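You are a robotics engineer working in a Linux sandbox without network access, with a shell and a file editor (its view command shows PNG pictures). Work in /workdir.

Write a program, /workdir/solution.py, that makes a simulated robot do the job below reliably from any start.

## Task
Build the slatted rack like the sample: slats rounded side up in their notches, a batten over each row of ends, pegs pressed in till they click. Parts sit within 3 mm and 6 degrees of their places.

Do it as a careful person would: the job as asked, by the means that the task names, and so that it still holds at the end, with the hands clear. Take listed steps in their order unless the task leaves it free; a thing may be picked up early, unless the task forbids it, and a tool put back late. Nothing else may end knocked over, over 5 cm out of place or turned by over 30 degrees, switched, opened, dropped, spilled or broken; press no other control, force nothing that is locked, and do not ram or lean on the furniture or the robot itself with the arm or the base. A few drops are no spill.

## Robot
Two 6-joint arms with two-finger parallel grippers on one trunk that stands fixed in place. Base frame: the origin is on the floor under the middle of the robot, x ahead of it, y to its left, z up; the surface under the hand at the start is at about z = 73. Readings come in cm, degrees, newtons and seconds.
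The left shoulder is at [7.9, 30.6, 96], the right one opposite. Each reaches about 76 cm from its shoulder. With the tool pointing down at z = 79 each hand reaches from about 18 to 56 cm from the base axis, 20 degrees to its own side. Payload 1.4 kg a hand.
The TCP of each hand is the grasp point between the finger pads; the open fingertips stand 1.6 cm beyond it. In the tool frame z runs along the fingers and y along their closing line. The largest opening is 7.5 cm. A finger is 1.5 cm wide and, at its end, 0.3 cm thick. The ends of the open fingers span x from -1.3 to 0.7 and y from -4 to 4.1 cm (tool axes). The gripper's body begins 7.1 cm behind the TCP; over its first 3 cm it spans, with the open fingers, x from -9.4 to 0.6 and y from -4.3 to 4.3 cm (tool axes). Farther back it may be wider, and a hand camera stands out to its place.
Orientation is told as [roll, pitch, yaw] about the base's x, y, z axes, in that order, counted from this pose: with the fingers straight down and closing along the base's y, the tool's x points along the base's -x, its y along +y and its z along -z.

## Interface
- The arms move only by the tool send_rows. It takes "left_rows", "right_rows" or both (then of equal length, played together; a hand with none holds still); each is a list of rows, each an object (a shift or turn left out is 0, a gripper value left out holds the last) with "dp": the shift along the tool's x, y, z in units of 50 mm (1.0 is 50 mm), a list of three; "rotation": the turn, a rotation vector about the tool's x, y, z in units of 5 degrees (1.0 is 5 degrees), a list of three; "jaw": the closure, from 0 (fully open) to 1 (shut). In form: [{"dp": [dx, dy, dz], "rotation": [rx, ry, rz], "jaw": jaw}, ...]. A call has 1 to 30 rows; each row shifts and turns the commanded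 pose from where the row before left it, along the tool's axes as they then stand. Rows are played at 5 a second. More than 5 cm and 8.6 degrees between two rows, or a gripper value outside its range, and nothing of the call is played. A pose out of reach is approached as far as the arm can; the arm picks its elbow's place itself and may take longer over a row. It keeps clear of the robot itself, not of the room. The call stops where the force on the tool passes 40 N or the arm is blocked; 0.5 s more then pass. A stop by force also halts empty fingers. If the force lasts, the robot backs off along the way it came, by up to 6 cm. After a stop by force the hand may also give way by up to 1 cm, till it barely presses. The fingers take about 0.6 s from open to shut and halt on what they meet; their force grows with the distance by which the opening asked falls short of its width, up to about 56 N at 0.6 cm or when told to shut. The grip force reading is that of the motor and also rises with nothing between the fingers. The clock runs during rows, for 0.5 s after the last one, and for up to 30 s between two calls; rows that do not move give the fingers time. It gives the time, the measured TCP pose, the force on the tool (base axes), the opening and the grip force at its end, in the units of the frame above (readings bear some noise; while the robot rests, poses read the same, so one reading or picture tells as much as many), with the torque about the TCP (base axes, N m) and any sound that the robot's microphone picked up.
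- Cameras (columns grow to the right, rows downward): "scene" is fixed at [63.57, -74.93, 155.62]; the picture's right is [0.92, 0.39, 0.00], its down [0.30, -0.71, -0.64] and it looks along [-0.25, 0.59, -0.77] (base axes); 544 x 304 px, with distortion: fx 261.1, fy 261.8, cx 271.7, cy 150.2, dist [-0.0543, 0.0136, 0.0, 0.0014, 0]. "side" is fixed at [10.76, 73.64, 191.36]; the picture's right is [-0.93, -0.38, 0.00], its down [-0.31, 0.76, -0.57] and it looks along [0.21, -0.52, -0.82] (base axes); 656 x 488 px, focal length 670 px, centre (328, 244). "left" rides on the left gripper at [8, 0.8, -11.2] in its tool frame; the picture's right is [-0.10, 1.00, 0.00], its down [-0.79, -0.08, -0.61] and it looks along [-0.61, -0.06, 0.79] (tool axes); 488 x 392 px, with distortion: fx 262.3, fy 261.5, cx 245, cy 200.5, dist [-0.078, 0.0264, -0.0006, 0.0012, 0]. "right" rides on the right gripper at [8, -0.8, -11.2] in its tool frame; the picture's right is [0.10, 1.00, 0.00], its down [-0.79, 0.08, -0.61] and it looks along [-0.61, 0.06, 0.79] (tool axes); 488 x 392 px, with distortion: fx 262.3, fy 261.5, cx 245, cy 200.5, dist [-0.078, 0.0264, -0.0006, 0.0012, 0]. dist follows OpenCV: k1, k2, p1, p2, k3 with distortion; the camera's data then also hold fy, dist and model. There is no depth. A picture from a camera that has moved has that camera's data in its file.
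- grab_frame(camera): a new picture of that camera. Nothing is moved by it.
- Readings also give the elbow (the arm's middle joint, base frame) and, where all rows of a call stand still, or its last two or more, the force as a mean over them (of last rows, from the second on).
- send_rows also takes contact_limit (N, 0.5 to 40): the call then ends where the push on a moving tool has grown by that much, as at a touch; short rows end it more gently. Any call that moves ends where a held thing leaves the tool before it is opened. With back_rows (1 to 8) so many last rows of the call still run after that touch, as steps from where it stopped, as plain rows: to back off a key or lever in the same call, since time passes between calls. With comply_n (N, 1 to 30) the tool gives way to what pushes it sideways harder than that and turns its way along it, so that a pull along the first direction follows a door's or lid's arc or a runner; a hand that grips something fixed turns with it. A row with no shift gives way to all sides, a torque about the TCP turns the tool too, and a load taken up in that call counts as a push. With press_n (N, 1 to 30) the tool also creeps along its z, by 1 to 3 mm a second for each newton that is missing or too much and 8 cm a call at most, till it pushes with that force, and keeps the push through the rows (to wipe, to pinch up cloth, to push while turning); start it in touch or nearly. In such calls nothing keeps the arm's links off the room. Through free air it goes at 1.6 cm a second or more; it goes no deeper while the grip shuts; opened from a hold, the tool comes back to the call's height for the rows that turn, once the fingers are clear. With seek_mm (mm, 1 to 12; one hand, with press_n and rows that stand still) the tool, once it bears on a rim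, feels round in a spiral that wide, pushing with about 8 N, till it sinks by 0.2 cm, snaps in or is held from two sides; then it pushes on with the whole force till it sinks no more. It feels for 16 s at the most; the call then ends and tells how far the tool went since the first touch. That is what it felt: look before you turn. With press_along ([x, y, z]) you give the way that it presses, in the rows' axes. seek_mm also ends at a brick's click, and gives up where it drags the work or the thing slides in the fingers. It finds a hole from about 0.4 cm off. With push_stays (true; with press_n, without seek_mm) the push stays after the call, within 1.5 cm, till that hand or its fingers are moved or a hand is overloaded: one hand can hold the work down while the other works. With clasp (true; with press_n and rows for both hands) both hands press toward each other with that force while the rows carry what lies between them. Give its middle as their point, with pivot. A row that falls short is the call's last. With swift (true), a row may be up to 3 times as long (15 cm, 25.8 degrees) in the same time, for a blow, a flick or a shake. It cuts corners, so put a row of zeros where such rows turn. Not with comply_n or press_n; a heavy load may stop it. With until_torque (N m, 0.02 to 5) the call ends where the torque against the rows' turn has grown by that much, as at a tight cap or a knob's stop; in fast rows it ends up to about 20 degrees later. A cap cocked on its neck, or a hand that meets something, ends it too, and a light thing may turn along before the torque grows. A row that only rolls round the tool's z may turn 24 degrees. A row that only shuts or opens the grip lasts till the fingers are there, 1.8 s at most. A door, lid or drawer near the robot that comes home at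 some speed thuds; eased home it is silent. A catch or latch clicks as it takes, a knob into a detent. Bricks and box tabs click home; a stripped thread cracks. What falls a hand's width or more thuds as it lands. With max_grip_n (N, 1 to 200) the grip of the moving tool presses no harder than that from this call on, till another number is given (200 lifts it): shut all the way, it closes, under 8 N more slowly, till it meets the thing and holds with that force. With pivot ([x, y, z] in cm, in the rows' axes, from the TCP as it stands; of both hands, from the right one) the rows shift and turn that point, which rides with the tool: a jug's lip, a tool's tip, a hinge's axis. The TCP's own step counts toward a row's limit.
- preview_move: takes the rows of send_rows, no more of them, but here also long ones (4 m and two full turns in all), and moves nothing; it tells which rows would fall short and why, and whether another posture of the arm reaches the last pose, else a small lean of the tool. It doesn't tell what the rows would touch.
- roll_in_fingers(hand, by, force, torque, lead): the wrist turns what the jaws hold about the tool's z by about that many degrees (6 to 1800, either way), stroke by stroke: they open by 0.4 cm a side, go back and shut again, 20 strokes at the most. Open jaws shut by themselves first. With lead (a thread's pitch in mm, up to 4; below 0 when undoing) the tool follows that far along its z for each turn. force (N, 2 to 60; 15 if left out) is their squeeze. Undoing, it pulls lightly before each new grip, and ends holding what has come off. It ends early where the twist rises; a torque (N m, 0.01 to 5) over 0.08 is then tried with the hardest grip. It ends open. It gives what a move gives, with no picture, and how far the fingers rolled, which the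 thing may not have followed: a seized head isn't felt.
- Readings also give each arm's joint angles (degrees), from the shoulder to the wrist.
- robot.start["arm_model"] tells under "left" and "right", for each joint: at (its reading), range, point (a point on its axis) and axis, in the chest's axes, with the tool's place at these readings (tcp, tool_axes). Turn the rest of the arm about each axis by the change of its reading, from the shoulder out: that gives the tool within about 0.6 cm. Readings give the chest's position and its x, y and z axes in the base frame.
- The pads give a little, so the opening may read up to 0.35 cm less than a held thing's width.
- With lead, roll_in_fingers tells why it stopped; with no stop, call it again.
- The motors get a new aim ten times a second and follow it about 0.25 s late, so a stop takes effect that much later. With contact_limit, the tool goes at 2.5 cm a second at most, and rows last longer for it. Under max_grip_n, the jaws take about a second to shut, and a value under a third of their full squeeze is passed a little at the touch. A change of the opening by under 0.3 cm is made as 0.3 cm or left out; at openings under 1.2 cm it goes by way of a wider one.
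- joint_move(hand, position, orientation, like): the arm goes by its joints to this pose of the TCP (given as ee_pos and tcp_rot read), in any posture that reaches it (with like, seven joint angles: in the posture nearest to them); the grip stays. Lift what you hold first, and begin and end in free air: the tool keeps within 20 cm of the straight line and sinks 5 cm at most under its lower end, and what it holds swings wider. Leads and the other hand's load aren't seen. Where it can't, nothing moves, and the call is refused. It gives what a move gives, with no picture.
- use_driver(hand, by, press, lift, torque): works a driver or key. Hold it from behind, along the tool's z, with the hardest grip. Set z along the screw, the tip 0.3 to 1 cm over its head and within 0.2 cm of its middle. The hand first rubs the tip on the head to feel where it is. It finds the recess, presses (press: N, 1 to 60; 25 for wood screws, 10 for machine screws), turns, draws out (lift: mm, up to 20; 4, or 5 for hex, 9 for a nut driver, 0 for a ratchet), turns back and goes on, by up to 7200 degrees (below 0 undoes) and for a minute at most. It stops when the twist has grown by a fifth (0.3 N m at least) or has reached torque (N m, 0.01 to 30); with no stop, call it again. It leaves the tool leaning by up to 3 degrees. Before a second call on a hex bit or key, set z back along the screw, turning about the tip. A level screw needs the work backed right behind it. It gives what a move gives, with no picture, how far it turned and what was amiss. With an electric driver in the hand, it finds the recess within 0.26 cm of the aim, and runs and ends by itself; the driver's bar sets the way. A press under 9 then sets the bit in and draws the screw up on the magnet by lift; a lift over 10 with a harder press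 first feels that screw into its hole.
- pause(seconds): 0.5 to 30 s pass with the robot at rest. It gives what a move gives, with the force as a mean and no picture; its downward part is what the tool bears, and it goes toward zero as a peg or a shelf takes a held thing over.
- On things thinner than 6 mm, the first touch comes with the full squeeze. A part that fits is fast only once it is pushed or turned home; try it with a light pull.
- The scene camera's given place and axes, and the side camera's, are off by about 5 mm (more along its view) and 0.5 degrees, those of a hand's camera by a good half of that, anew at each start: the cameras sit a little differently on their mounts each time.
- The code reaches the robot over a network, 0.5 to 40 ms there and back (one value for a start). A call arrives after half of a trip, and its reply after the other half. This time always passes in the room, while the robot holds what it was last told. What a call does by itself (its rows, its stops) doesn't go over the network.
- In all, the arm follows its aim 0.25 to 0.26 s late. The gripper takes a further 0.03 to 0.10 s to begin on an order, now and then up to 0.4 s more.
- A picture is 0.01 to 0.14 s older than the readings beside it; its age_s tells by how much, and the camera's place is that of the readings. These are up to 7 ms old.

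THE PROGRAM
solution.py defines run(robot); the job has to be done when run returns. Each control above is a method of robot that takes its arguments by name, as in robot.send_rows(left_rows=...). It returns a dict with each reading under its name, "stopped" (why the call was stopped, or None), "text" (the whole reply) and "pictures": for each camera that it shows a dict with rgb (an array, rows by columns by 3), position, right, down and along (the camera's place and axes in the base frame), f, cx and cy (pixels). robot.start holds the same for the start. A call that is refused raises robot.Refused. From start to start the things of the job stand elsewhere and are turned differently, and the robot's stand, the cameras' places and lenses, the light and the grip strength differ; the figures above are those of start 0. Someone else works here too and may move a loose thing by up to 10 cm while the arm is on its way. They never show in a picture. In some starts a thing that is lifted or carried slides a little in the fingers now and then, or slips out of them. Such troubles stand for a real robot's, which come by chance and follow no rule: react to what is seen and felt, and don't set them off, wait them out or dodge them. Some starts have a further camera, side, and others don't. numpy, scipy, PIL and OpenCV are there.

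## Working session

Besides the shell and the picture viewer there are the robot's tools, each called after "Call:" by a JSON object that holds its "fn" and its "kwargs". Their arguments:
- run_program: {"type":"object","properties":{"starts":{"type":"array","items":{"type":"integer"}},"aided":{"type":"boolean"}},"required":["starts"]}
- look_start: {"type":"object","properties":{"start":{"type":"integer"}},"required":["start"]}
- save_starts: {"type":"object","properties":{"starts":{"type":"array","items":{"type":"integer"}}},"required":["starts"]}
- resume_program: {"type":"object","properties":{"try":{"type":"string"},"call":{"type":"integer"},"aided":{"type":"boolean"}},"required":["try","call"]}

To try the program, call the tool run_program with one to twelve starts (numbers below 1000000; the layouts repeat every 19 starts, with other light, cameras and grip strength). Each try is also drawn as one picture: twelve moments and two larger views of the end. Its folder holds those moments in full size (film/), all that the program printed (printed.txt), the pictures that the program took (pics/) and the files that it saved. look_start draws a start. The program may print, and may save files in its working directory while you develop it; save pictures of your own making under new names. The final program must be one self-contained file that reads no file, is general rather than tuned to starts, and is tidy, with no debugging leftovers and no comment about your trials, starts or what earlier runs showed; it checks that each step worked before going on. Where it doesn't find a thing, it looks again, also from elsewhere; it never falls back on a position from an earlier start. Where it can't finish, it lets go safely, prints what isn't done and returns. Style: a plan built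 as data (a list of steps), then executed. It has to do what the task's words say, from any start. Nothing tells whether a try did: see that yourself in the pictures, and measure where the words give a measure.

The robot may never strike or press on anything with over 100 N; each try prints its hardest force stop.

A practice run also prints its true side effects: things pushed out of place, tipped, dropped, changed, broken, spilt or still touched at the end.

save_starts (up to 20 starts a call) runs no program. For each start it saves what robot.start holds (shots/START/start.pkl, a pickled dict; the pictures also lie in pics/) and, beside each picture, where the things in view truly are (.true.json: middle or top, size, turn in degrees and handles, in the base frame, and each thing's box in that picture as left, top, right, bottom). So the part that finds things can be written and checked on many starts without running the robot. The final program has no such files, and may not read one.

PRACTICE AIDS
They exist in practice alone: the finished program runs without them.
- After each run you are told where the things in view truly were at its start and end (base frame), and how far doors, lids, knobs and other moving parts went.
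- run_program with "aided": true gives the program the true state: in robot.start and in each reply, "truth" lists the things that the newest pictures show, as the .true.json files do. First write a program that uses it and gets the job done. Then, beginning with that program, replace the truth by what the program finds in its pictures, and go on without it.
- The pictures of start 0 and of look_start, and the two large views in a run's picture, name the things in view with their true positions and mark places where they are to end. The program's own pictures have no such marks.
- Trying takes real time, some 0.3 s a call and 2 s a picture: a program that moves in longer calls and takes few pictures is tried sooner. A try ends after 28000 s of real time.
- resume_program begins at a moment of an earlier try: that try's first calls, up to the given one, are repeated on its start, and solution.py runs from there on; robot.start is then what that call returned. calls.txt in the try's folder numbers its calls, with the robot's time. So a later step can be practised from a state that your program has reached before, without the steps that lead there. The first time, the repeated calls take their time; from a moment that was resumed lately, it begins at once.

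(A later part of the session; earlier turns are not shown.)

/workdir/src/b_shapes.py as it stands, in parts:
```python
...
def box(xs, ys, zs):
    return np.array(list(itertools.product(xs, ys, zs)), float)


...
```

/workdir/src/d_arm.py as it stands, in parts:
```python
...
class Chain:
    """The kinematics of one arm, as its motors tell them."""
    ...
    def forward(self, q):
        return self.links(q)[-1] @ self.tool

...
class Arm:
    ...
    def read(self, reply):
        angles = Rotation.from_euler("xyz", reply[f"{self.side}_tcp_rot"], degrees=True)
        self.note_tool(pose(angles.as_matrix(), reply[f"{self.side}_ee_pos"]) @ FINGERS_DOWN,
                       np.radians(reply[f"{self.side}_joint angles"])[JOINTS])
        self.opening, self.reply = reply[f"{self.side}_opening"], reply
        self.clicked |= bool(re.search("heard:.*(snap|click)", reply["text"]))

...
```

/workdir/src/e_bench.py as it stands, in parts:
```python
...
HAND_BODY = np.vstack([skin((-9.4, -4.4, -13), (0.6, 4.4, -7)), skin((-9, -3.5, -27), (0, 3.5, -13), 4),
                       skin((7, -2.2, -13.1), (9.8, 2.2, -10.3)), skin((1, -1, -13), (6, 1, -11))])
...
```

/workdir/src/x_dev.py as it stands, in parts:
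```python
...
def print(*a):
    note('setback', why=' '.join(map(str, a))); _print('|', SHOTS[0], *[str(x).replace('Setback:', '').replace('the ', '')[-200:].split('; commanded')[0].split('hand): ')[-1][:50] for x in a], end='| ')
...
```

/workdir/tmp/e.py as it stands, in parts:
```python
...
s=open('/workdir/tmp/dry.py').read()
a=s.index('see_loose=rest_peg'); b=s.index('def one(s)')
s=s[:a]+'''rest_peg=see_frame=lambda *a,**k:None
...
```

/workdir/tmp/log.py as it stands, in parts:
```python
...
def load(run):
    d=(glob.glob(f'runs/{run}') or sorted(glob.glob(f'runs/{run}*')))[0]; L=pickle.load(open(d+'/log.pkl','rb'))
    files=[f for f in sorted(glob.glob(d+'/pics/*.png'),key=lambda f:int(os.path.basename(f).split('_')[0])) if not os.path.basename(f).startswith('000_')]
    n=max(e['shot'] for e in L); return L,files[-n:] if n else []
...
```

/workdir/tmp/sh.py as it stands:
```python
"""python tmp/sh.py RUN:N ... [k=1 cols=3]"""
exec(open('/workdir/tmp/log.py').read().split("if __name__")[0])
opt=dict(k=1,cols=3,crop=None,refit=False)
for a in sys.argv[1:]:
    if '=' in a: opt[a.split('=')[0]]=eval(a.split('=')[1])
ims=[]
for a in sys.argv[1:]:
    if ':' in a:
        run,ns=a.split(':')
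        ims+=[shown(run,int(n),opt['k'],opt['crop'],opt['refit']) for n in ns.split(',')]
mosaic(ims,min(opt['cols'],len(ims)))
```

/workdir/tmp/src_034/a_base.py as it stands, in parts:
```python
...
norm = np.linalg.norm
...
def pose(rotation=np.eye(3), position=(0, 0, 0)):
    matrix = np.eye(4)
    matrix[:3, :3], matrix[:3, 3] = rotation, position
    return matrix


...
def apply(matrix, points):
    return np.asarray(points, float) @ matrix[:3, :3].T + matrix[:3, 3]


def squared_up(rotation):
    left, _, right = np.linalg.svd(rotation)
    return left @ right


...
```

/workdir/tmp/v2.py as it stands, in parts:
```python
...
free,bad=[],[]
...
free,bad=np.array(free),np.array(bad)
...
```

```bash
cd /workdir && cat > tmp/v3.py <<'E'
exec(open('/workdir/tmp/v2.py').read().split("if __name__=='__main__':\n    for _,t")[0])
np.set_printoptions(precision=2)
def sd(P,X=15,Z=84,Y=42):
    b=np.stack([P[...,0]-X,abs(P[...,1])-Y,P[...,2]-Z],-1); return norm(b.clip(0),axis=-1)+b.max(-1).clip(None,0)
TF=np.array([ch.forward(q) for q in free[::3]]); TB=np.array([ch.forward(q) for q in bad])
def gaps(T,P,**k): return sd(np.einsum('nij,pj->npi',T[:,:3,:3],P)+T[:,None,:3,3],**k).min(1)
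P=HAND_BODY[HAND_BODY[:,2]>-13.5]
for X in (14,15,16,17):
  for Z in (83,84,85,86):
    for Y in (40,):
        k=dict(X=X,Z=Z,Y=Y); b=gaps(TB,P,**k); f=gaps(TF,P,**k); print(k,np.percentile(b,[2,10,50,75,90,98]),np.percentile(f,[0.2,1,3]),(f<np.percentile(b,90)).mean().round(3))
E
python tmp/v3.py
```

```text
{'X': 14, 'Z': 83, 'Y': 40} [0.06 1.64 3.7  5.31 6.2  7.13] [1.57 2.27 3.02] 0.217
{'X': 14, 'Z': 84, 'Y': 40} [-0.49  1.02  3.47  4.63  5.5   6.33] [1.17 1.71 2.37] 0.203
{'X': 14, 'Z': 85, 'Y': 40} [-0.75  0.19  3.11  4.15  4.9   5.9 ] [0.27 0.95 1.86] 0.193
{'X': 14, 'Z': 86, 'Y': 40} [-1.14 -0.23  2.73  3.79  4.28  5.63] [-0.55  0.3   1.25] 0.176
{'X': 15, 'Z': 83, 'Y': 40} [-0.72  0.81  2.89  4.74  5.67  6.76] [0.7  1.61 2.52] 0.224
{'X': 15, 'Z': 84, 'Y': 40} [-0.94  0.52  2.59  4.08  4.98  6.07] [0.55 1.26 1.87] 0.218
{'X': 15, 'Z': 85, 'Y': 40} [-1.49 -0.02  2.34  3.4   4.19  5.48] [0.03 0.63 1.29] 0.194
{'X': 15, 'Z': 86, 'Y': 40} [-1.75 -0.8   1.97  2.96  3.61  5.13] [-0.73 -0.08  0.81] 0.18
{'X': 16, 'Z': 83, 'Y': 40} [-1.2   0.22  2.26  4.2   5.4   6.49] [-0.18  0.73  1.87] 0.256
{'X': 16, 'Z': 84, 'Y': 40} [-1.72 -0.18  1.71  3.5   4.54  5.95] [-0.3   0.45  1.36] 0.229
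{'X': 16, 'Z': 85, 'Y': 40} [-1.94 -0.48  1.52  2.82  3.7   5.37] [-0.56  0.18  0.75] 0.21
{'X': 16, 'Z': 86, 'Y': 40} [-2.49 -1.02  1.27  2.19  3.01  4.65] [-0.98 -0.36  0.27] 0.19
{'X': 17, 'Z': 83, 'Y': 40} [-1.64 -0.36  2.    3.77  5.2   6.44] [-1.11  0.04  1.09] 0.29
{'X': 17, 'Z': 84, 'Y': 40} [-2.2  -0.77  1.15  2.99  4.26  5.85] [-1.18 -0.31  0.76] 0.262
{'X': 17, 'Z': 85, 'Y': 40} [-2.72 -1.16  0.66  2.3   3.4   5.15] [-1.3  -0.55  0.31] 0.234
{'X': 17, 'Z': 86, 'Y': 40} [-2.94 -1.48  0.48  1.61  2.56  4.41] [-1.56 -0.81 -0.26] 0.207
```

```bash
cd /workdir && cat > tmp/v3.py <<'E'
exec(open('/workdir/tmp/v2.py').read().split("if __name__=='__main__':\n    for _,t")[0])
from scipy.optimize import minimize
np.set_printoptions(precision=2)
def sd(P,X,Z,Y):
    b=np.stack([P[...,0]-X,abs(P[...,1])-Y,P[...,2]-Z],-1); return norm(b.clip(0),axis=-1)+b.max(-1).clip(None,0)
near=[]
for qs,t in out:
    m=re.search(r'fall short: row (\d+)',t)
    if m and int(m[1])>2: near.append(qs[int(m[1])-2])
    elif not m: near+= [qs[-1],qs[-5]]
TF=np.array([ch.forward(q) for q in near]); TB=np.array([ch.forward(q) for q in bad])
def pts(v):
    X,Z,Y,r,x0,x1,w,z0,z1,cx,cy,cz,cr=v
    return box(np.linspace(x0,x1,5),np.linspace(-w,w,5),np.linspace(z0,z1,6)),np.array([[cx,cy,cz],[4,cy/2,cz]])
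def gaps(T,v):
    A,C=pts(v); f=lambda P:sd(np.einsum('nij,pj->npi',T[:,:3,:3],P)+T[:,None,:3,3],*v[:3]).min(1)
    return np.minimum(f(A)-v[3],f(C)-v[12])
def res(v): return np.r_[gaps(TB,v)+0.25,gaps(TF,v).clip(None,0),0.02*(v-v0)]
for v0 in ([15,84,40,2,-9,0.6,5,-12,-4,8.4,-0.8,-11.7,3],[14,83,38,3,-9,0.6,8,-12,0,8.4,-0.8,-11.7,3],[15,84,44,1,-10,2,8,-12,-6,8.4,-0.8,-11.7,3]):
    v0=np.array(v0,float); s=least_squares(res,v0,loss='soft_l1',f_scale=0.3,max_nfev=60); v=s.x
    print(v,s.cost,np.percentile(gaps(TB,v),[2,10,50,75,90,98]),np.percentile(gaps(TF,v),[0.5,2,10]))
g=gaps(TB,v)
for q,T,x in sorted(zip(bad,TB,g),key=lambda a:-a[2])[:40:2]: print(x.round(1),T[:3,3],np.degrees(q).round())
E
python tmp/v3.py
```

```text
[ 16.41  85.36  43.51   0.05  -8.92   0.49   5.81  -7.28  -3.53   8.45  -0.98 -11.64   1.59] 26.635187963425718 [-2.21 -0.73 -0.22 -0.05  0.15  1.18] [-0.26 -0.01  0.34]
[ 16.12  84.38  43.26  -0.02  -8.84   0.64   6.13 -12.35  -2.49   8.64  -1.   -11.09   2.05] 29.999828048269176 [-1.96 -0.84 -0.2  -0.01  0.26  0.97] [-0.58 -0.14  0.28]
[ 16.11  84.39  43.26  -0.02  -8.84   0.64   6.14 -12.36  -2.5    8.63  -1.   -11.11   2.06] 29.992511036973703 [-1.96 -0.85 -0.2  -0.01  0.26  0.97] [-0.58 -0.14  0.28]
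2.3 [21.49  4.54 84.08] [ 70.  31.  96.  49.  86. -56.]
1.5 [21.31 11.56 82.24] [ 68.  42.  83.  51.  71. -79.]
1.2 [21.51 -0.74 82.85] [ 68.  21. 115.  43.  86. -84.]
1.1 [ 20.19 -35.21  77.07] [-17.   4. 156.  16.  89. -12.]
1.0 [ 19.94 -43.07  80.08] [-53.  20. 131.  42.  85.  22.]
0.8 [28.49 -1.4  83.93] [ 70.  40.  94.  58. 117. -64.]
0.6 [ 19.24 -40.26  79.37] [-36.  -4. 155.  20.  88. -11.]
0.6 [ 20.12 -19.75  81.85] [ 35. -11. 153.  26.  93.  13.]
0.5 [26.74 20.76 79.59] [  75.   68.   45.   63.  100. -107.]
0.5 [27.67  1.04 81.  ] [ 64.  33. 104.  43.  96. -87.]
0.5 [22.6  -6.07 79.13] [ 57.  20. 126.  39. 106. 109.]
0.4 [21.54 11.42 81.19] [ 68.  43.  82.  52.  71. -85.]
0.4 [28.25 12.26 81.28] [ 72.  70.  38.  80. 107. -62.]
0.4 [ 21.44 -44.69  82.61] [-42.  -7. 147.  28. 104.  51.]
0.3 [26.02 17.37 80.61] [  75.   56.   64.   55.  101. -105.]
0.3 [27.26  1.39 80.21] [ 68.  47.  85.  58. 105. -54.]
0.3 [23.27  0.65 80.49] [ 59.  14. 139.  -8.  85.  -7.]
0.3 [ 27.83 -45.71  76.99] [-57.  19. 148.   8.  70. 104.]
0.3 [ 22.09 -34.22  78.84] [-12.  -6. 158.  22.  80. -61.]
0.3 [ 22.63 -27.85  81.23] [   8.   -9.  153.   40.   76. -109.]
```

```bash
cd /workdir && cat > tmp/v4.py <<'E'
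exec(open('/workdir/tmp/log.py').read().split("if __name__")[0])
np.set_printoptions(precision=1,suppress=True,linewidth=220)
def sd(P,X=16.4,Z=85.2,Y=43.5):
    b=np.stack([P[...,0]-X,abs(P[...,1])-Y,P[...,2]-Z],-1); return norm(b.clip(0),axis=-1)+b.max(-1).clip(None,0)
A=box(np.linspace(-8.9,0.5,5),np.linspace(-5.9,5.9,5),np.linspace(-12,-3.2,6)); C=np.array([[8.5,0,-11.5],[4,0,-11.5]])
for run in ['035_start17']+[f'034_start{i}' for i in (14,17,19,22,24)]:
    L,_=load(run); st=L[0]['start']; chest=pose(squared_up(np.array(st["chest axes"]).T),st["chest position"]); ch={s:Chain(st['arm_model'][s],chest) for s in('left','right')}
    ok=[]
    for e in L:
        if e['tag']=='send':
            T=ch[e['side']].forward(e['q']); a=sd(apply(T,A)); g=(a.min(),sd(apply(T,C)).min()-1.9)
            if 'body' in ' '.join(e['text']): print(run,e['shot'],'BAD',np.array(g),e['opening'],A[a.argmin()])
            elif min(g)<0.5: ok.append((round(g[0],1),round(g[1],1),e['opening']))
    print(run,'ok',[tuple(map(float,o)) for o in ok][:14])
E
python tmp/v4.py
```

```text
035_start17 126 BAD [-1.   9.1] 3.01 [-6.6  5.9 -3.2]
035_start17 159 BAD [-1.4  3. ] 3.01 [-1.8 -5.9 -3.2]
035_start17 170 BAD [-0.8  2.5] 3.1 [ 0.5  5.9 -3.2]
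035_start17 181 BAD [-1.1  2.4] 3.1 [ 0.5  5.9 -3.2]
035_start17 202 BAD [-0.8  3.8] 3.1 [-4.2 -5.9 -3.2]
035_start17 223 BAD [0.3 3.1] 5.52 [ 0.5  5.9 -3.2]
035_start17 244 BAD [0.6 4.6] 5.47 [ 0.5 -5.9 -5. ]
035_start17 268 BAD [ 0.9 -0.1] 3.1 [ 0.5  5.9 -3.2]
035_start17 289 BAD [-1.   3.4] 3.1 [-4.2 -5.9 -3.2]
035_start17 ok [(-0.1, -0.6, 3.1), (-0.2, 8.6, 3.1), (-0.3, 8.5, 3.1), (-1.2, 8.5, 3.1), (-1.4, 8.3, 3.1), (-1.1, 8.5, 3.1), (-1.2, 8.5, 1.63), (0.5, 8.8, 1.61), (0.9, 0.4, 3.1)]
034_start14 ok []
034_start17 ok []
034_start19 ok []
034_start22 ok []
034_start24 ok []
```

```bash
cd /workdir && python tmp/log.py 035_start18 list 108 147 place setback fetch relay push batten built steer | cut -c1-170; python tmp/t2.py 035_start18 122 125 | cut -c1-170
```

```text
108 built name=far batten score=0.94
108 built name=far batten score=0.94
108 batten miss=[[-0.15, 0.04, 0.0], [-0.24, 0.04, 0.01]]
108 place name=lay_batten near batten
108 fetch side=left cost=0.8 least=0.8 along=-10.5 yaw=0 lean=20 at=[31.02, 1.89, 73.1]
112 steer miss=[[-0.22, 0.45, 1.88], [0.04, 0.46, 1.41]]
113 steer miss=[[0.05, 0.1, -0.28], [0.01, 0.1, -0.25]]
114 built name=near batten score=0.94
114 built name=near batten score=0.95
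114 batten miss=[[0.13, 0.14, 0.01], [0.19, 0.14, 0.01]]
114 place name=set_peg near right peg
115 built name=near batten score=0.99
115 built name=near batten score=0.98
115 batten miss=[[0.13, 0.12, 0.01], [0.16, 0.12, 0.02]]
115 fetch side=right cost=7.57 least=0.6 along=-0.45 yaw=180 lean=-30 at=[25.68, -6.48, 73.76]
120 steer miss=[[-0.01, -0.16, 1.98]]
121 steer miss=[[-0.02, -0.05, 0.02]]
122 built name=near batten score=0.89
122 built name=near batten score=0.88
122 batten miss=[[0.9, 0.37, 0.0], [-3.28, 0.1, 0.01]]
123 steer miss=[[-0.21, -0.12, 2.1]]
124 steer miss=[[-0.07, -0.11, -0.03]]
125 built name=near batten score=0.27
125 setback why=Setback: the near batten is not where it was
135 built name=slat 1 from the right score=0.83
135 built name=slat 2 from the right score=1.0
135 built name=slat 3 from the right score=0.67
135 built name=slat 4 from the right score=0.55
135 built name=slat 5 from the right score=0.55
135 built name=slat 6 from the right score=0.86
135 built name=slat 7 from the right score=0.96
135 built name=slat 8 from the right score=1.0
135 built name=slat 9 from the right score=0.91
135 built name=far batten score=0.93
135 built name=near batten score=0.45
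145 built name=slat 1 from the right score=0.89
145 built name=slat 2 from the right score=0.93
145 built name=slat 3 from the right score=1.0
145 built name=slat 4 from the right score=0.54
145 built name=slat 5 from the right score=0.77
145 built name=slat 6 from the right score=0.59
145 built name=slat 7 from the right score=1.0
145 built name=slat 8 from the right score=0.97
145 built name=slat 9 from the right score=0.67
145 built name=far batten score=0.93
145 built name=near batten score=0.45
145 place name=lay_batten near batten
146 built name=near batten score=0.29
146 setback why=Setback: the near batten is not where it was
== 035_start18
122 batten miss=[[0.9, 0.37, 0.0], [-3.28, 0.1, 0.01]]
122 send 17 [ 42.1 -14.6  84.2] F [1.7, 0.6, -0.6] lag [-0.2 -0.4  0.7 -1.6 -0.3 -0.2] 
123 steer miss=[[-0.21, -0.12, 2.1]]
123 send 11 [ 42.2 -14.5  82. ] F [0.5, -0.6, 1.0] lag [-0.1  1.   0.4 -1.3 -0.2 -0.1] 
124 steer miss=[[-0.07, -0.11, -0.03]]
124 send 2 [ 42.3 -14.5  82.1] F [-2.4, -0.6, 0.7] lag [ 0.3  0.9 -0.3 -0.7  0.2  0.1] 
124 send 7 [ 43.1 -14.2  81.5] F [0.4, -0.8, 2.5] lag [0.2 1.7 0.9 0.  0.4 0.3] 
124 send 20 [ 43.2 -14.1  84.1] F [-0.8, -1.0, -1.1] lag [ 0.2 -0.4 -0.4 -0.4  0.2  0.3] 
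124 send 17 [38.9 -5.9 87.9] F [-1.8, -1.9, 0.0] lag [ 0.3  1.  -1.   0.4  0.7  0.8] 
125 setback why=Setback: the near batten is not where it was
125 send 30 [36.  -6.3 81.1] F [-1.0, -0.9, -0.1] lag [  5.4   8.   -3.5   4.1   7.8 -17.4] 
125 send 14 [35.6 -5.2 79.7] F [-1.6, -1.6, 0.6] lag [ 0.2  1.4 -1.   0.1  0.7 -0.1] 
125 send 7 [35.8 -5.  75.7] F [-2.2, -2.5, 2.4] lag [-0.2  1.9 -1.5 -0.   0.7  0.2] 
125 send 3 [35.6 -5.3 75.1] F [-1.8, -1.8, 0.9] lag [-0.3  1.7 -1.3  0.3  0.3  0.5] 
125 send 3 [35.6 -5.2 75.1] F [-0.8, -1.2, 0.7] lag [-0.3  1.5 -1.   0.   0.3  0.4] 
125 send 8 [35.4 -5.5 79.4] F [1.0, 1.6, -1.7] lag [-0.  -0.4 -0.6  0.4  0.2  0.4] 
125 send 26 [ 29.1 -36.1  99.2] F [1.3, 0.2, 0.2] lag [-0.1 -1.   1.4 -0.5 -0.3  0.8] 
125 send 2 [28.8 36.  98.8] F [-0.2, -1.6, -0.6] lag [-0.8  0.5  0.4 -0.9  0.3 -0.3] 
125 send 3 [ 27.1 -42.5  94.8] F [-1.5, 0.5, -0.6] lag [ 0.5  0.6  0.7 -0.7  0.4  0.7] 
```

```bash
cd /workdir && python tmp/log.py 035_start20 list 19 72 place setback fetch relay built peck stray rings| cut -c1-170; python tmp/log.py 035_start20 list 52 52 fit | cut -c1-170
```

```text
20 rings marks=[0.23000000417232513, 0.28999999165534973, 0.25999999046325684]
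24 peck miss=[[0.06, 0.01, 0.32], [0.06, 0.04, 0.27]]
25 built name=slat 1 from the right score=0.92
25 place name=seat_slat slat 2 from the right
25 fetch side=right cost=0.0 least=0.0 along=-4 yaw=0 lean=22 at=[58.69, -45.17, 72.91]
27 rings marks=[0.36000001430511475, 0.4399999976158142, 0.3700000047683716]
27 setback why=Setback: stopped in row 9 (right hand): the held thing left the tool; the commanded pose is now the measured one
37 built name=slat 1 from the right score=0.72
37 place name=seat_slat slat 2 from the right
37 fetch side=right cost=2.0 least=0.0 along=-4 yaw=0 lean=22 at=[55.25, -21.56, 72.85]
39 rings marks=[0.4300000071525574, 0.44999998807907104, 0.4000000059604645]
43 peck miss=[[0.04, -0.03, 0.16], [0.04, -0.03, 0.05]]
44 built name=slat 2 from the right score=0.97
44 place name=seat_slat slat 3 from the right
44 fetch side=right cost=0.0 least=0.0 along=-4 yaw=0 lean=22 at=[58.14, -45.24, 72.88]
46 rings marks=[0.3499999940395355, 0.3700000047683716, 0.41999998688697815]
51 peck miss=[[0.07, -0.02, 0.44], [0.07, 0.0, 0.42]]
52 built name=slat 3 from the right score=0.41
52 setback why=Setback: the slat 3 from the right does not lie in its notches
62 built name=slat 1 from the right score=0.65
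62 built name=slat 2 from the right score=0.78
72 built name=slat 1 from the right score=0.85
72 built name=slat 2 from the right score=1.0
72 place name=put_right rack
72 stray kind=pale slat at=[56.93, -6.1, 74.27] yaw=0 lean=32
52 fit frame 0.81 d[ 0.01  0.05  0.1   0.08 -0.    0.03] at [57.98  0.56 73.14]
52 fit pale slat 0.41 d[ 0.06 -0.02  0.04  0.38 -0.05 -0.12] at [57.32 -6.15 74.92]
```

```bash
cd /workdir && python tmp/sh.py 035_start18:115,119,121,122,124,125 035_start20:51,52,44 k=1 cols=3; python tmp/t2.py 035_start18 115 121 | cut -c1-150;  python tmp/log.py 035_start18 list 115 121 rest fit | cut -c1-170
```

```text
== 035_start18
115 batten miss=[[0.13, 0.12, 0.01], [0.16, 0.12, 0.02]]
115 fetch side=right cost=7.57 least=0.6 along=-0.45 yaw=180 lean=-30 at=[25.68, -6.48, 73.76]
115 send 9 [25.4 -6.7 79.3] F [2.4, 2.0, -0.6] lag [ 0.3 -0.4  0.4 -0.8 -0.2 -0.2] 
116 send 21 [26.2 -7.  79.1] F [-0.9, -0.7, -0.3] lag [-0.1  1.  -0.9  0.3 -0.6  0.8] 
117 send 3 [25.8 -7.2 77.1] F [0.4, -0.5, 0.6] lag [-0.1  1.   0.  -0.7 -0.6  0.8] 
118 send 8 [26.4 -6.8 75.5] F [-1.1, 0.2, 1.3] lag [-0.1  1.2 -0.7 -0.6 -0.5  0.6] 
118 send 5 [25.9 -7.1 75.2] F [-0.4, 0.7, 2.0] lag [-0.   0.9  0.1  0.1  0.  -0. ] 
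118 send 7 [26.3 -6.9 75.5] F [-0.6, 0.2, -0.5] lag [ 0.1 -0.3 -0.9 -0.6 -0.2  0.1] 
118 send 7 [25.9 -7.1 75.3] F [-0.3, -0.5, 0.2] lag [ 0.   0.9 -0.2 -0.1  0.1  0.6] 
118 send 6 [26.2 -6.9 74.9] F [-1.7, -1.7, 7.0] lag [ 0.1  2.  -0.7 -2.3  0.5  0.3] 
118 send 3 [26.2 -6.9 74.9] F [-1.6, -0.8, 4.7] lag [ 0.1  2.  -0.7 -2.3  0.6  0.3] 
118 send 9 [26.4 -6.8 79.5] F [-0.2, 0.2, -1.5] lag [ 0.1 -0.4 -0.8  0.3 -0.   0.3] 
119 send 30 [ 37.8 -12.6  81.3] F [2.5, 0.6, -0.4] lag [ -2.2  -6.5   6.7 -14.4   3.3 -16.1] 
119 send 13 [ 41.3 -15.   84.1] F [0.4, -0.1, 0.3] lag [-0.  -0.4  0.3 -1.1  0.4 -0.3] 
120 steer miss=[[-0.01, -0.16, 1.98]]
120 send 11 [ 41.2 -14.9  82.1] F [0.5, -0.5, 0.8] lag [ 0.5  1.1  0.3 -1.2 -0.1  0. ] 
121 steer miss=[[-0.02, -0.05, 0.02]]
121 send 3 [ 41.3 -14.9  82.1] F [-0.8, -0.7, 0.9] lag [ 0.5  1.  -0.5 -1.3  0.8  0.8] 
121 send 8 [ 42.  -14.7  81.4] F [-1.7, -0.8, 4.9] lag [0.6 1.9 0.5 0.1 0.7 0.6] 
121 send 19 [ 42.  -14.6  84. ] F [0.3, -0.1, -1.0] lag [ 0.3 -0.4 -0.5 -0.3  0.1  0.3] 
121 send 17 [38.9 -5.9 87.9] F [-1.8, -1.8, -1.0] lag [ 0.3  1.  -1.1  0.4  0.5  0.9] 
115 fit frame 0.84 d[-0.03 -0.02  0.03 -0.07 -0.07 -0.07] at [51.61  0.99 73.08]
115 fit batten 0.99 d[ 0.02 -0.01  0.    0.    0.01  0.05] at [43.19  1.82 76.09]
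115 fit frame 0.85 d[ 0.    0.   -0.   -0.   -0.01 -0.  ] at [51.61  0.99 73.08]
115 fit batten 0.98 d[0.   0.   0.   0.   0.01 0.01] at [43.19  1.82 76.08]
117 fit peg 1.00 d[ 0.05  0.16  0.04 -0.01  0.78 -3.57] at [25.55 -6.59 73.78]
118 fit peg 0.67 d[-0.07 -0.04  0.07 -0.    0.37 -0.06] at [25.6  -6.58 73.87]
118 fit peg 0.68 d[ 0.06 -0.14  0.05 -0.02 19.97  0.79] at [25.63 -6.43 73.92]
118 fit peg 0.74 d[ 0.05 -0.13  0.08 -0.01  8.01  0.7 ] at [25.62 -6.44 73.94]
118 rest top=18.22 aside=[(np.float64(20.0), np.float64(0.68)), (np.float64(20.5), np.float64(0.74))] at=[25.6, -6.58, 73.87]
119 fit peg 0.51 d[-0.01 -0.03 -0.   -0.    0.02 -0.06] at [25.82 -6.42 78.58]
119 fit peg 0.46 d[ 0.69 -0.03 -0.01 -0.    0.01 -0.05] at [25.83 -6.43 78.57]
119 fit peg 0.50 d[-0.69 -0.03 -0.01 -0.    0.02 -0.07] at [25.82 -6.42 78.56]
119 fit peg 0.12 d[ 0.64 -0.02  0.01  0.   -0.   -0.05] at [26.43 -6.84 78.75]
119 fit peg 0.08 d[ 0.47 -0.03 -0.    0.   -0.   -0.02] at [24.31 -5.4  78.16]
119 fit peg 0.05 d[ 0.5  -0.02  0.01 -0.   -0.   -0.07] at [27.11 -7.3  78.93]
119 fit peg 0.10 d[-0.22  0.12 -0.    0.   -0.   -0.01] at [24.22 -5.51 78.16]
119 fit peg 0.18 d[ 0.28 -0.22  0.01 -0.   -0.01 -0.24] at [27.96 -7.64 79.14]
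119 fit peg 0.05 d[ 0.09 -0.12  0.   -0.   -0.    0.02] at [23.54 -4.76 77.94]
120 fit frame 0.78 d[-0.01  0.06 -0.06 -0.01 -0.07  0.15] at [51.61  1.05 73.02]
120 fit peg 0.37 d[-0.    0.01 -0.04 -0.    0.14  0.  ] at [ 41.88 -14.53  83.19]
120 fit peg 0.48 d[-0.    0.02 -0.   -0.    0.01 -0.04] at [ 41.85 -14.56  83.2 ]
120 fit peg 0.40 d[ 0.17  0.    0.01 -0.   -0.   -0.06] at [ 41.83 -14.55  83.72]
120 fit peg 0.36 d[ 0.02  0.02  0.01 -0.   -0.    0.06] at [ 41.84 -14.57  82.47]
120 fit peg 0.38 d[ 0.26  0.01  0.01 -0.   -0.   -0.01] at [ 41.84 -14.55  84.33]
120 fit peg 0.43 d[-0.66  0.02  0.01 -0.    0.    0.02] at [ 41.84 -14.56  82.45]
120 fit peg 0.31 d[-0.25 -0.15  0.01 -0.   -0.   -0.1 ] at [ 41.75 -14.42  85.54]
120 fit peg 0.23 d[ 0.05  0.1  -0.02  0.    0.01 -0.04] at [ 41.9  -14.61  81.04]
120 fit peg 0.27 d[ 0.44 -0.14 -0.   -0.    0.   -0.1 ] at [ 41.76 -14.43  85.55]
120 fit peg 0.28 d[ 0.11 -0.14  0.   -0.01 -0.    0.04] at [ 41.73 -14.44  80.28]
121 fit frame 0.71 d[-0.07  0.05  0.    0.08  0.13  0.07] at [51.54  1.11 73.02]
121 fit peg 0.39 d[ 0.01 -0.01 -0.06 -0.    0.16 -0.  ] at [ 41.84 -14.38  81.24]
121 fit peg 0.50 d[ 0.   -0.01  0.   -0.    0.01  0.03] at [ 41.79 -14.42  81.24]
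121 fit peg 0.40 d[ 0.29 -0.03  0.01 -0.   -0.    0.01] at [ 41.77 -14.42  81.65]
121 fit peg 0.46 d[-0.38  0.01 -0.01  0.    0.01 -0.15] at [ 41.81 -14.43  80.93]
121 fit peg 0.33 d[ 0.42 -0.02  0.01 -0.    0.    0.05] at [ 41.77 -14.42  82.23]
121 fit peg 0.36 d[-0.32  0.02 -0.   -0.   -0.    0.01] at [ 41.81 -14.44  80.17]
121 fit peg 0.36 d[-0.15 -0.16  0.01 -0.   -0.    0.05] at [ 41.69 -14.31  83.5 ]
121 fit peg 0.34 d[-0.13  0.07  0.    0.    0.   -0.09] at [ 41.84 -14.48  79.28]
121 fit peg 0.33 d[ 0.52 -0.16  0.01  0.   -0.    0.02] at [ 41.69 -14.31  83.53]
121 fit peg 0.25 d[-0.04 -0.14  0.   -0.    0.   -0.01] at [ 41.71 -14.33  78.49]
```

View /workdir/tmp/a.png

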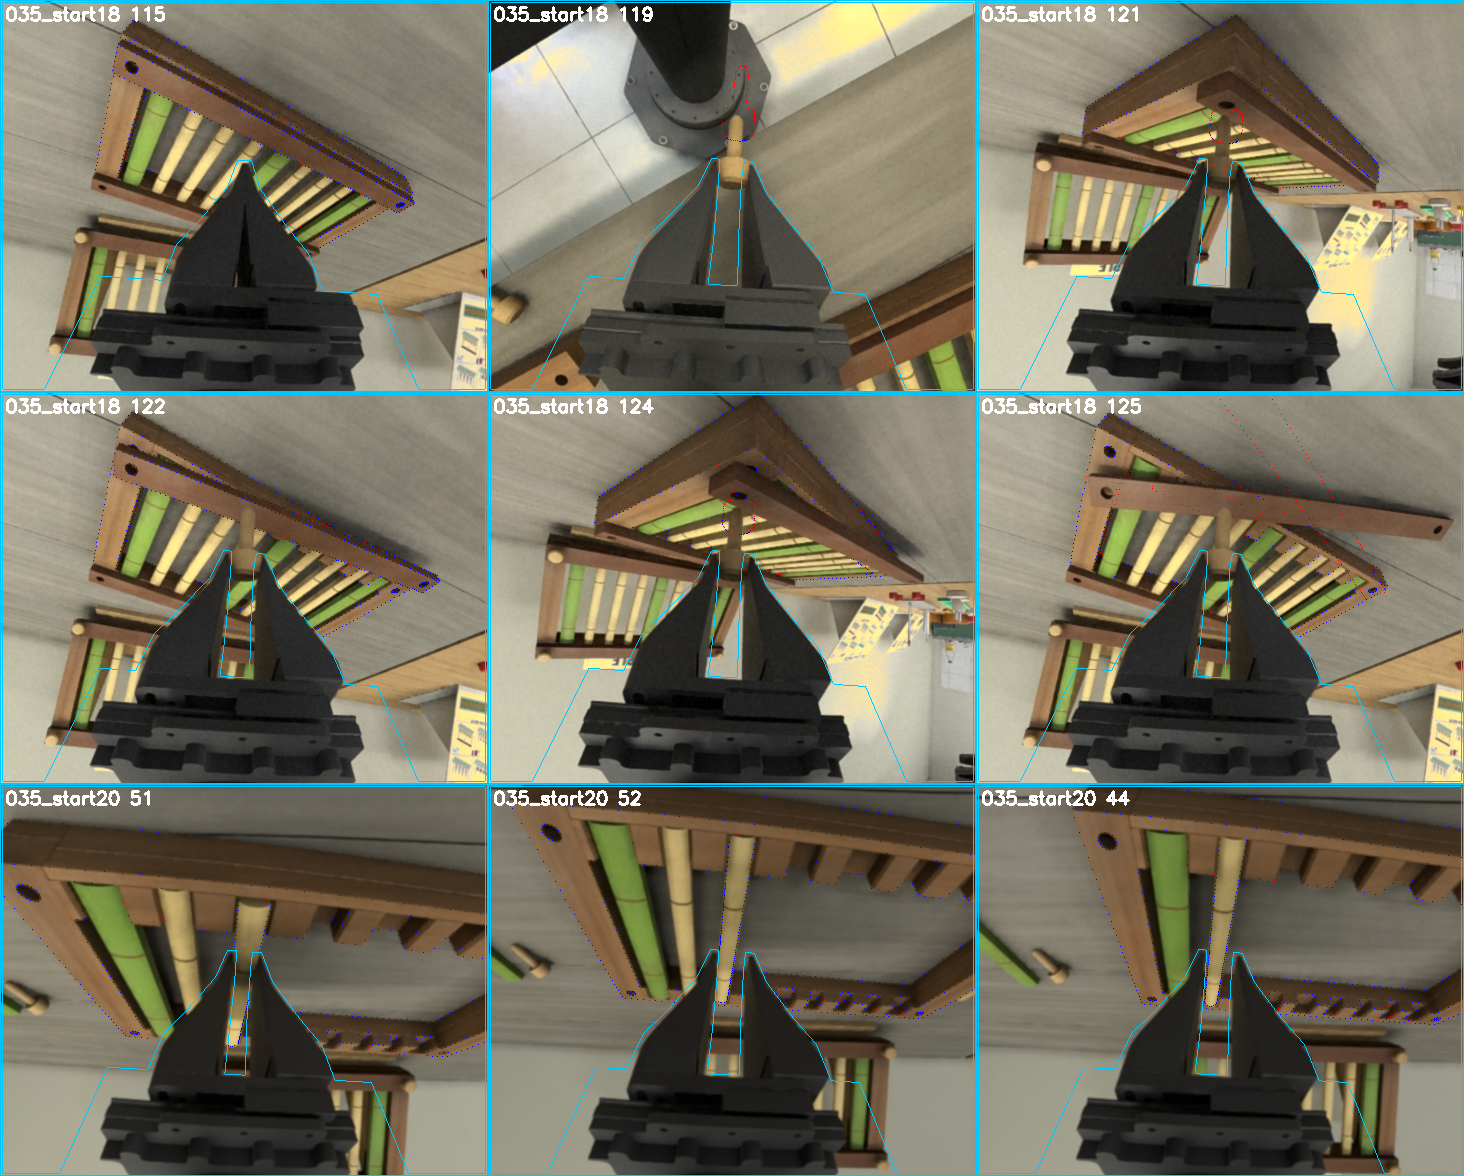

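```bash
cd /workdir && cat src/b_shapes.py | sed -n 1,143p; sed -n 1,215p src/c_vision.py
```

```text
# ---------------------------------------------------------------- drawings of the parts

class Shape:
    """Convex solids of one colour, with points along their edges and holes (x, y, z, radius)."""

    def __init__(self, solids, colour, holes=(), gap=0.5):
        self.colour, self.holes = np.log(colour), holes
        self.solids, self.corners = solids, np.vstack(solids)
        faces, points, tangents = [], [], []
        for corners in map(np.array, solids):
            hull = ConvexHull(corners)
            faces.append(np.unique(hull.equations.round(6), axis=0))
            for i, triangle in enumerate(hull.simplices):
                for k, j in enumerate(hull.neighbors[i]):
                    if i < j and norm(hull.equations[i] - hull.equations[j]) > 1e-4:
                        a, b = corners[np.delete(triangle, k)]
                        count = int(norm(b - a) / gap + 0.7)
                        points += [a + (b - a) * (n + 0.5) / count for n in range(count)]
                        tangents += [(b - a) / norm(b - a)] * count
        for (x, y, z, radius), angle in itertools.product(holes, np.arange(16) * np.pi / 8):
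            points.append((x + radius * np.cos(angle), y + radius * np.sin(angle), z))
            tangents.append((-np.sin(angle), np.cos(angle), 0))
        self.points, self.tangents = np.array(points), np.array(tangents)
        self.faces = faces
        self.bounds = np.array([(np.min(solid, 0), np.max(solid, 0)) for solid in solids])

    def cast(self, origin, rays):
        """How far each ray goes to the shape, the normal there, and whether it is in a hole."""
        depth, normal = np.full(len(rays), np.inf), np.zeros((len(rays), 3))
        slabs = (self.bounds - origin).astype(np.float32)[..., None] / rays.T.astype(np.float32)
        near, far = slabs.min(1).max(1), slabs.max(1).min(1)
        for faces, passing in zip(self.faces, (near <= far) & (far > 0)):
            i = np.flatnonzero(passing)
            if len(i):
                slope = rays[i] @ faces[:, :3].T
                reach = -(faces[:, :3] @ origin + faces[:, 3]) / slope
                entries = np.where(slope < 0, reach, -np.inf)
                entry, leave = entries.max(1), np.where(slope > 0, reach, np.inf).min(1)
                hit = (0 < entry) & (entry < leave) & (entry < depth[i])
                depth[i[hit]], normal[i[hit]] = entry[hit], faces[entries[hit].argmax(1), :3]
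        spot = origin + np.minimum(depth, 1e3)[:, None] * rays
        hollow = np.zeros(len(rays), bool)
        for x, y, z, radius in self.holes:
            hollow |= (norm(spot[:, :2] - (x, y), axis=1) < radius) & (abs(spot[:, 2] - z) < 0.01)
        return depth, normal, hollow


def box(xs, ys, zs):
    return np.array(list(itertools.product(xs, ys, zs)), float)


def turned(*profile):
    """A solid turned about x from (x, radius) pairs."""
    angles = np.arange(20) * np.pi / 10
    return np.array([(x, r * np.cos(a), r * np.sin(a)) for x, r in profile for a in angles])


TABLE_COLOUR, HOLE_COLOUR = np.log((140, 135, 120)), np.log((35, 24, 16))
FRAME_HALF, FRAME_TOP, NOTCH_FLOOR, NOTCH_PITCH = (10.0, 17.6), 3.0, 1.75, 3.359
HOLE_X, HOLE_Y = 8.6, 16.32
SLAT_HALF, SLAT_TOP, BATTEN_HALF, BATTEN_TOP = 9.3, 1.2, 17.6, 1.1
PEG_HEAD, PEG_TIP, PEG_RADIUS, PEG_RESTS = 0.7, 3.5, 0.9, (0, 12.5)
WIDTH = {"green slat": 2.0, "pale slat": 1.3, "batten": 2.4, "peg": 2 * PEG_RADIUS}
PATTERN = (["green slat"] + ["pale slat"] * 3) * 2 + ["green slat"]
NOTCH_Y = (np.arange(len(PATTERN)) - len(PATTERN) // 2) * NOTCH_PITCH


def frame_shape():
    (half_x, half_y), rail, wall, bar = FRAME_HALF, 7.2, 9.425, 15.05
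    halves = np.array([WIDTH[kind] / 2 + 0.07 for kind in PATTERN])
    solids = []
    for s in (-1, 1):
        solids.append(box((-half_x, half_x), (s * bar, s * half_y), (0, FRAME_TOP)))
        solids.append(box((s * rail, s * half_x), (-bar, bar), (0, NOTCH_FLOOR)))
        solids.append(box((s * wall, s * half_x), (-bar, bar), (NOTCH_FLOOR, FRAME_TOP)))
        for tooth in zip(np.r_[-bar, NOTCH_Y + halves], np.r_[NOTCH_Y - halves, bar]):
            crown = tooth + np.array([0.12, -0.12]) * (np.abs(tooth) < bar)
            solids.append(np.vstack([box((s * rail, s * wall), tooth, (NOTCH_FLOOR, FRAME_TOP - 0.18)),
                                     box((s * rail, s * wall), crown, [FRAME_TOP])]))
    holes = [(x, y, FRAME_TOP, 0.45) for x in (-HOLE_X, HOLE_X) for y in (-HOLE_Y, HOLE_Y)]
    return Shape(solids, (150, 105, 68), holes, gap=0.7)


def slat_shape(width, colour, side=0.85, top=SLAT_TOP):
    across = np.linspace(-1, 1, 7)
    outline = [(-1, 0), (1, 0)] + list(zip(across, top - (top - side) * across ** 2))
    corners = [(x, y * width / 2, z) for x in (-SLAT_HALF, SLAT_HALF) for y, z in outline]
    return Shape([corners], colour, gap=0.3)


def batten_shape(hole=0.48):
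    half = WIDTH["batten"] / 2
    solid = box((-BATTEN_HALF, BATTEN_HALF), (-half, half), (0, BATTEN_TOP))
    return Shape([solid], (130, 88, 65), [(x, 0, BATTEN_TOP, hole) for x in (-HOLE_Y, HOLE_Y)], 0.4)


def peg_shape(top=0.7, chamfer=0.3, under=PEG_HEAD, shank=0.37, taper=0.4, tip=0.22):
    head = turned((-PEG_HEAD, top), (chamfer - PEG_HEAD, PEG_RADIUS), (under, PEG_RADIUS))
    stem = turned((under, shank), (PEG_TIP - taper, shank), (PEG_TIP, tip))
    return Shape([head, stem], (190, 150, 95), gap=0.15)


SHAPES = {"frame": frame_shape(), "batten": batten_shape(), "peg": peg_shape(),
          "green slat": slat_shape(WIDTH["green slat"], (120, 150, 55)),
          "pale slat": slat_shape(WIDTH["pale slat"], (215, 195, 130)),
          "edgewise slat": slat_shape(SLAT_TOP, (120, 150, 55), 1.9, WIDTH["green slat"])}


def finger_solids(opening, sections):
    """Both fingers, from their cross sections (z, far x, near x, inner y, outer y)."""
    rings = [box(xs, ys, [z]) for z, xs, ys in ((s[0], s[1:3], s[3:]) for s in sections)]
    pieces = [np.vstack(pair) + (0, opening / 2, 0) for pair in zip(rings, rings[1:])]
    return pieces + [piece * (1, -1, 1) for piece in pieces]


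def fingertips_shape():
    shape = Shape(finger_solids(FULL_OPENING, FINGER[:3]), (45, 45, 43), gap=0.2)
    low = shape.points[:, 2] > -2.2
    shape.points, shape.tangents = shape.points[low], shape.tangents[low]
    return shape


FULL_OPENING = 7.5
FINGER = [(1.6, -0.62, 0.6, 0, 0.27), (-1.14, -2.67, 0.67, 0, 0.69), (-3.5, -4.56, 0.62, 0.13, 1.7),
          (-4.8, -5.6, 0.6, 0.2, 2.35), (-6.4, -7, 0.6, 0.3, 2.5)]
PALM = box((-9.4, 0.6), (-4.4, 4.4), (-10.1, -6.4))
SHAPES["fingertips"] = fingertips_shape()


class Thing:
    """A part of some kind at some pose; score tells how well its edges were found.

    A loose part is astray if it lies on or in the frame, or on another part.
    """

    def __init__(self, kind, where, score=0.0, astray=False):
        self.kind, self.pose, self.score, self.astray = kind, where, score, astray
        self.shape, self.certainty = SHAPES[kind], None

    @property
    def centre(self):
        return self.pose[:3, 3]

# ---------------------------------------------------------------- seeing

GAMMA, LUMA, DRAWING_ERROR = 2.2, np.float32([0.3, 0.59, 0.11]), 0.07
OPPONENT = np.array([[0.33, 0.45, 0.22], [1.3, -1.3, 0], [0.65, 0.65, -1.3]])
TABLE_HUE = OPPONENT[1:] @ TABLE_COLOUR
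PALE_TINT = np.float32([1.14, 1, 0.62])


def camera_pose(picture):
    axes = np.c_[picture["right"], picture["down"], picture["along"]]
    return pose(squared_up(axes), picture["position"])


def hues(colours):
    return np.log(colours) @ OPPONENT[1:].T


def balanced(rgb):
    """A picture without its colour cast, and with the hue that glare bleaches out of pale wood."""
    sparse = rgb[::4, ::4]
    grey = (norm(hues(sparse) - TABLE_HUE, axis=2) < 0.35) & (abs(sparse[..., 1] - 155) < 85)
    cast = np.median(hues(sparse[grey]), axis=0) - TABLE_HUE if grey.any() else np.zeros(2)
    neutral = rgb / np.exp(np.linalg.solve(OPPONENT, np.r_[0, cast])).astype(np.float32)
    bleached = ((rgb[..., :2].min(2, keepdims=True) - 222) / 20).clip(0, 1)
    return neutral + bleached * (neutral[..., 1:2] * PALE_TINT - neutral)


class View:
    """A picture with its lens and the pose that it was taken from."""

    def __init__(self, picture, where):
        self.pose = where
        rgb = picture["rgb"].astype(np.float32) + 4
        layers = np.dstack([balanced(rgb), (rgb @ LUMA) ** GAMMA])
        self.layers = cv2.GaussianBlur(layers, (0, 0), 0.6)
        self.image = self.layers[..., :3]
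        self.focal = np.array([picture["f"], picture.get("fy", picture["f"])])
        self.middle = np.array([picture["cx"], picture["cy"]])
        self.lens = np.array(picture.get("dist", np.zeros(5)), float)
        self.hidden = self.cover([])

    def cover(self, solids):
        """A mask of the picture's rim and of what these solids (in camera axes) cover."""
        mask = np.ones(self.image.shape[:2], np.uint8)
        mask[1:-1, 1:-1] = 0
        for corners in solids:
            if corners[:, 2].max() > 3:
                cv2.fillConvexPoly(mask, cv2.convexHull(self.pixels(corners).astype(np.int32)), 1)
        return cv2.dilate(mask, np.ones((5, 5), np.uint8))

    def pixels(self, points):
        x, y = (points[:, :2] / np.maximum(points[:, 2:], 0.5)).T
        k1, k2, p1, p2, k3 = self.lens
        r2 = x * x + y * y
        gain = 1 + np.polyval([k3, k2, k1, 0], np.minimum(r2, 3))
        return self.middle + self.focal * np.c_[x * gain + 2 * p1 * x * y + p2 * (r2 + 2 * x * x),
                                                y * gain + 2 * p2 * x * y + p1 * (r2 + 2 * y * y)]

    def rays(self, pixels):
        """World directions through these pixels, one unit deep along the camera's axis."""
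        flat = cv2.undistortPoints(((pixels - self.middle) / self.focal)[:, None], np.eye(3),
                                   self.lens)[:, 0]
        return np.c_[flat, np.ones(len(flat))] @ self.pose[:3, :3].T + 1e-9

    def shows(self, points):
        """Which of these points (in camera axes) are in the clear part of the picture."""
        column, row = np.clip(self.pixels(points), 0, np.array(self.hidden.shape[::-1]) - 1).T
        ahead = (points[:, 2] > 3) & (norm(points[:, :2], axis=1) < 1.5 * points[:, 2])
        return ahead & (self.hidden[row.astype(int), column.astype(int)] == 0)

    def sample(self, pixels):
        return cv2.remap(self.layers, pixels.astype(np.float32), None, cv2.INTER_LINEAR,
                         borderMode=cv2.BORDER_REPLICATE)


def paint(things, origin, rays):
    """The depth and the (logarithmic) colour expected along each ray."""
    depth, colour = np.full(len(rays), np.inf), np.tile(TABLE_COLOUR, (len(rays), 1))
    for thing in things:
        rotation = thing.pose[:3, :3]
        reach, normal, hollow = thing.shape.cast((origin - thing.centre) @ rotation, rays @ rotation)
        shade = np.log(0.55 + 0.6 * (normal @ rotation[2]).clip(0, 0.75))
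        own = np.where(hollow[:, None], HOLE_COLOUR, thing.shape.colour + shade[:, None])
        colour[reach < depth] = own[reach < depth]
        depth = np.minimum(depth, reach)
    return depth, colour


def image_edges(view, thing, index):
    """Where these edge points of a thing fall in a view, and the direction across each edge."""
    seen_from = inverse(view.pose) @ thing.pose
    points = thing.shape.points[index]
    pixels = view.pixels(apply(seen_from, points))
    along = view.pixels(apply(seen_from, points + 0.02 * thing.shape.tangents[index])) - pixels
    length = norm(along, axis=1) + 1e-9
    return pixels, np.c_[-along[:, 1], along[:, 0]] / length[:, None], length / 0.02


def expected_edges(view, thing, scene):
    """The edge points of a thing that should show in a view, with the colour step at each
    and the side (-1, 1, or 0 for both) on which the thing's own hue lies."""
    points = apply(inverse(view.pose) @ thing.pose, thing.shape.points)
    index = np.flatnonzero(view.shows(points))
    if not len(index):
        return index, None, None
    pixels, across, scale = image_edges(view, thing, index)
    probes = pixels + np.array([-2.0, -0.05, 0.05, 2.0])[:, None, None] * across
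    depth, colour = paint(scene, view.pose[:3, 3], view.rays(probes.reshape(-1, 2)))
    depth, colour = depth.reshape(4, -1), colour.reshape(4, -1, 3)
    step = (colour[3] - colour[0]) @ OPPONENT.T
    tints = norm(np.diff(colour, axis=0) @ OPPONENT[1:].T, axis=2)
    light = np.exp(GAMMA * colour @ LUMA)
    jumps = abs(np.diff(light, axis=0)) / light.max(0)
    new_hue = norm(step[:, 1:], axis=1) > 0.12
    curved = thing.kind.endswith(("slat", "peg"))
    rounded = new_hue & (tints[1] > 0.1) & curved
    alone = rounded | (jumps[0] + jumps[2] < np.maximum(jumps[1], 0.3))
    alone &= tints[0] + tints[2] < tints[1] + 0.35
    plain = (new_hue & (tints[1] > 0.1)) | ((jumps[1] > 0.45) & (new_hue | (abs(step[:, 0]) > 0.2)))
    plain &= new_hue | (not curved)
    in_front = points[index, 2] - depth[1:3].min(0) < np.where(rounded, 1.5, 0.25)
    keep = plain & alone & in_front & (scale > 2)
    own = norm((colour - thing.shape.colour) @ OPPONENT[1:].T, axis=2) < 0.01
    step *= np.where(new_hue[:, None], (0.3, 1, 1), (1, 0, 0))
    return index[keep], step[keep], (new_hue * (1.0 * own[3] - own[0]))[keep]


def summit(curves, weights):
    """The place (in samples, with its fraction) and height of each curve's best local peak."""
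    before, here, after = curves[:, :-2], curves[:, 1:-1], curves[:, 2:]
    heights = here * (here >= before) * (here >= after)
    rows, best = np.arange(len(curves)), (heights * weights[..., 1:-1]).argmax(1)
    fraction = (before - after) / np.minimum(before - 2 * here + after, -1e-9) / 2
    return best + 1 + fraction[rows, best].clip(-1, 1), (heights * (weights[..., 1:-1] > 0))[rows, best]


def find_edges(view, thing, pixels, across, steps, sides, reach):
    """How far across each expected edge the picture has such a step; nan where it has none.

    Colour picks the edge; brightness, which is sharper, places it wherever it changes too.
    """
    offsets = np.arange(-reach - 2, reach + 2.01, 0.5)
    line = pixels[:, None] + offsets[:, None] * across[:, None]
    along = np.c_[across[:, 1], -across[:, 0]][:, None]
    profile = sum(view.sample(line + k * along) for k in (-1, 0, 1)) / 3
    slope, offsets = profile[:, 2:] - profile[:, :-2], offsets[1:-1]
    level = cv2.blur(profile[:, 1:-1], (9, 1), borderType=cv2.BORDER_REPLICATE)
    sought = steps / norm(steps, axis=1, keepdims=True) @ OPPONENT
    match = (slope[..., :3] / level[..., :3] * sought[:, None]).sum(2)
    weights = np.exp(-0.6 * (offsets / reach) ** 2)
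    if thing.kind == "fingertips":
        match = abs(match)
    else:
        strange = norm(hues(profile[..., :3]) - OPPONENT[1:] @ thing.shape.colour, axis=2)
        match = np.maximum(match, 0.6 * (strange[:, :-2] - strange[:, 2:]) * sides[:, None])
        inner = np.where(sides[:, None] > 0, np.roll(strange, -4, 1), np.roll(strange, 4, 1))[:, 1:-1]
        weights = weights * (0.3 + np.exp(-(inner / 0.3) ** 2))
    place, height = summit(match, weights)
    polarity = np.where(steps[:, 1:].any(1)[:, None], np.sign(slope[..., 3]), np.sign(steps[:, :1]))
    contrast = slope[..., 3] * polarity / level[np.arange(len(place)), place.astype(int), 3:]
    apart = abs(np.arange(len(offsets)) - place[:, None])
    sharp_place, sharpness = summit(contrast, np.maximum(1 - (apart / 4.5) ** 2, 0.1 * (apart < 10)))
    sharp = sharpness > np.where(abs(sharp_place - place) < 4.5, 0.1, 1)
    found = offsets[0] + np.where(sharp, sharp_place, place) / 2
    return np.where(height > 0.02, found, np.nan)


def measure_edges(lead, expected, reach):
    """How far the expected edges are off, and how they move when the leading part does."""
    slopes, offsets = [], []
    for view, part, index, steps, sides in expected:
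        pixels, across, _ = image_edges(view, part, index)
        distance = apply(inverse(view.pose) @ part.pose, part.shape.points[index])[:, 2]
        blur = np.maximum(1, DRAWING_ERROR * view.focal[0] / distance)
        offsets.append(find_edges(view, part, pixels, across, steps, sides, reach) / blur)
        points = apply(inverse(lead.pose) @ part.pose, part.shape.points[index])
        moved = [view.pixels(apply(inverse(view.pose) @ lead.pose @ twist(1e-4 * e), points))
                 for e in np.eye(6)]
        slopes.append((((np.array(moved) - pixels) * across).sum(2) / blur).T / 1e-4)
    return np.vstack(slopes), np.concatenate(offsets)


def fit(views, thing, others, doubt, reach, riders=()):
    """Moves a thing, with riders on it, till its edges lie on those found within reach pixels.

    doubt tells how far it may be off along (cm) and about (degrees) its own axes. The score is
    the share of the expected edges that is found, in the direction where that share is least.
    """
    guess, prior = thing.pose, np.diag((np.array(doubt) * np.repeat([1, np.pi / 180], 3)) ** -2.0)
    parts = [Thing(part.kind, part.pose) for part in (thing, *riders)]
    thing, seats = parts[0], [inverse(guess) @ rider.pose for rider in riders]
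    for turn_number, reach in enumerate([r for r in (20, 14, 10, 7, 4) if r <= reach] + [3, 2]):
        if turn_number % 3 == 0 or reach == 2:
            expected = [(view, part, *expected_edges(view, part, [*parts, *others]))
                        for view in views for part in parts]
            expected = [entry for entry in expected if len(entry[2])]
        if sum(len(entry[2]) for entry in expected) < 12:
            return Thing(thing.kind, guess)
        slopes, offsets = measure_edges(thing, expected, reach)
        found, offsets = np.isfinite(offsets), np.nan_to_num(offsets)
        so_far, step = untwist(inverse(guess) @ thing.pose), np.zeros(6)
        for width in np.geomspace(0.5 * reach, max(0.5, 0.12 * reach), 5):
            weighted = slopes.T * (found / (1 + ((offsets - slopes @ step) / width) ** 2))
            step = np.linalg.solve(weighted @ slopes + prior, weighted @ offsets - prior @ so_far)
        thing.pose = thing.pose @ twist(step)
        for rider, seat in zip(parts[1:], seats):
            rider.pose = thing.pose @ seat
    agreeing = slopes[found & (abs(offsets - slopes @ step) < 0.9)]
    thing.certainty = agreeing.T @ agreeing
    shares = np.linalg.solve(slopes.T @ slopes + prior, thing.certainty + prior)
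    thing.score = min(np.linalg.eigvals(shares).real.min(), len(agreeing) / len(slopes))
    return thing
```

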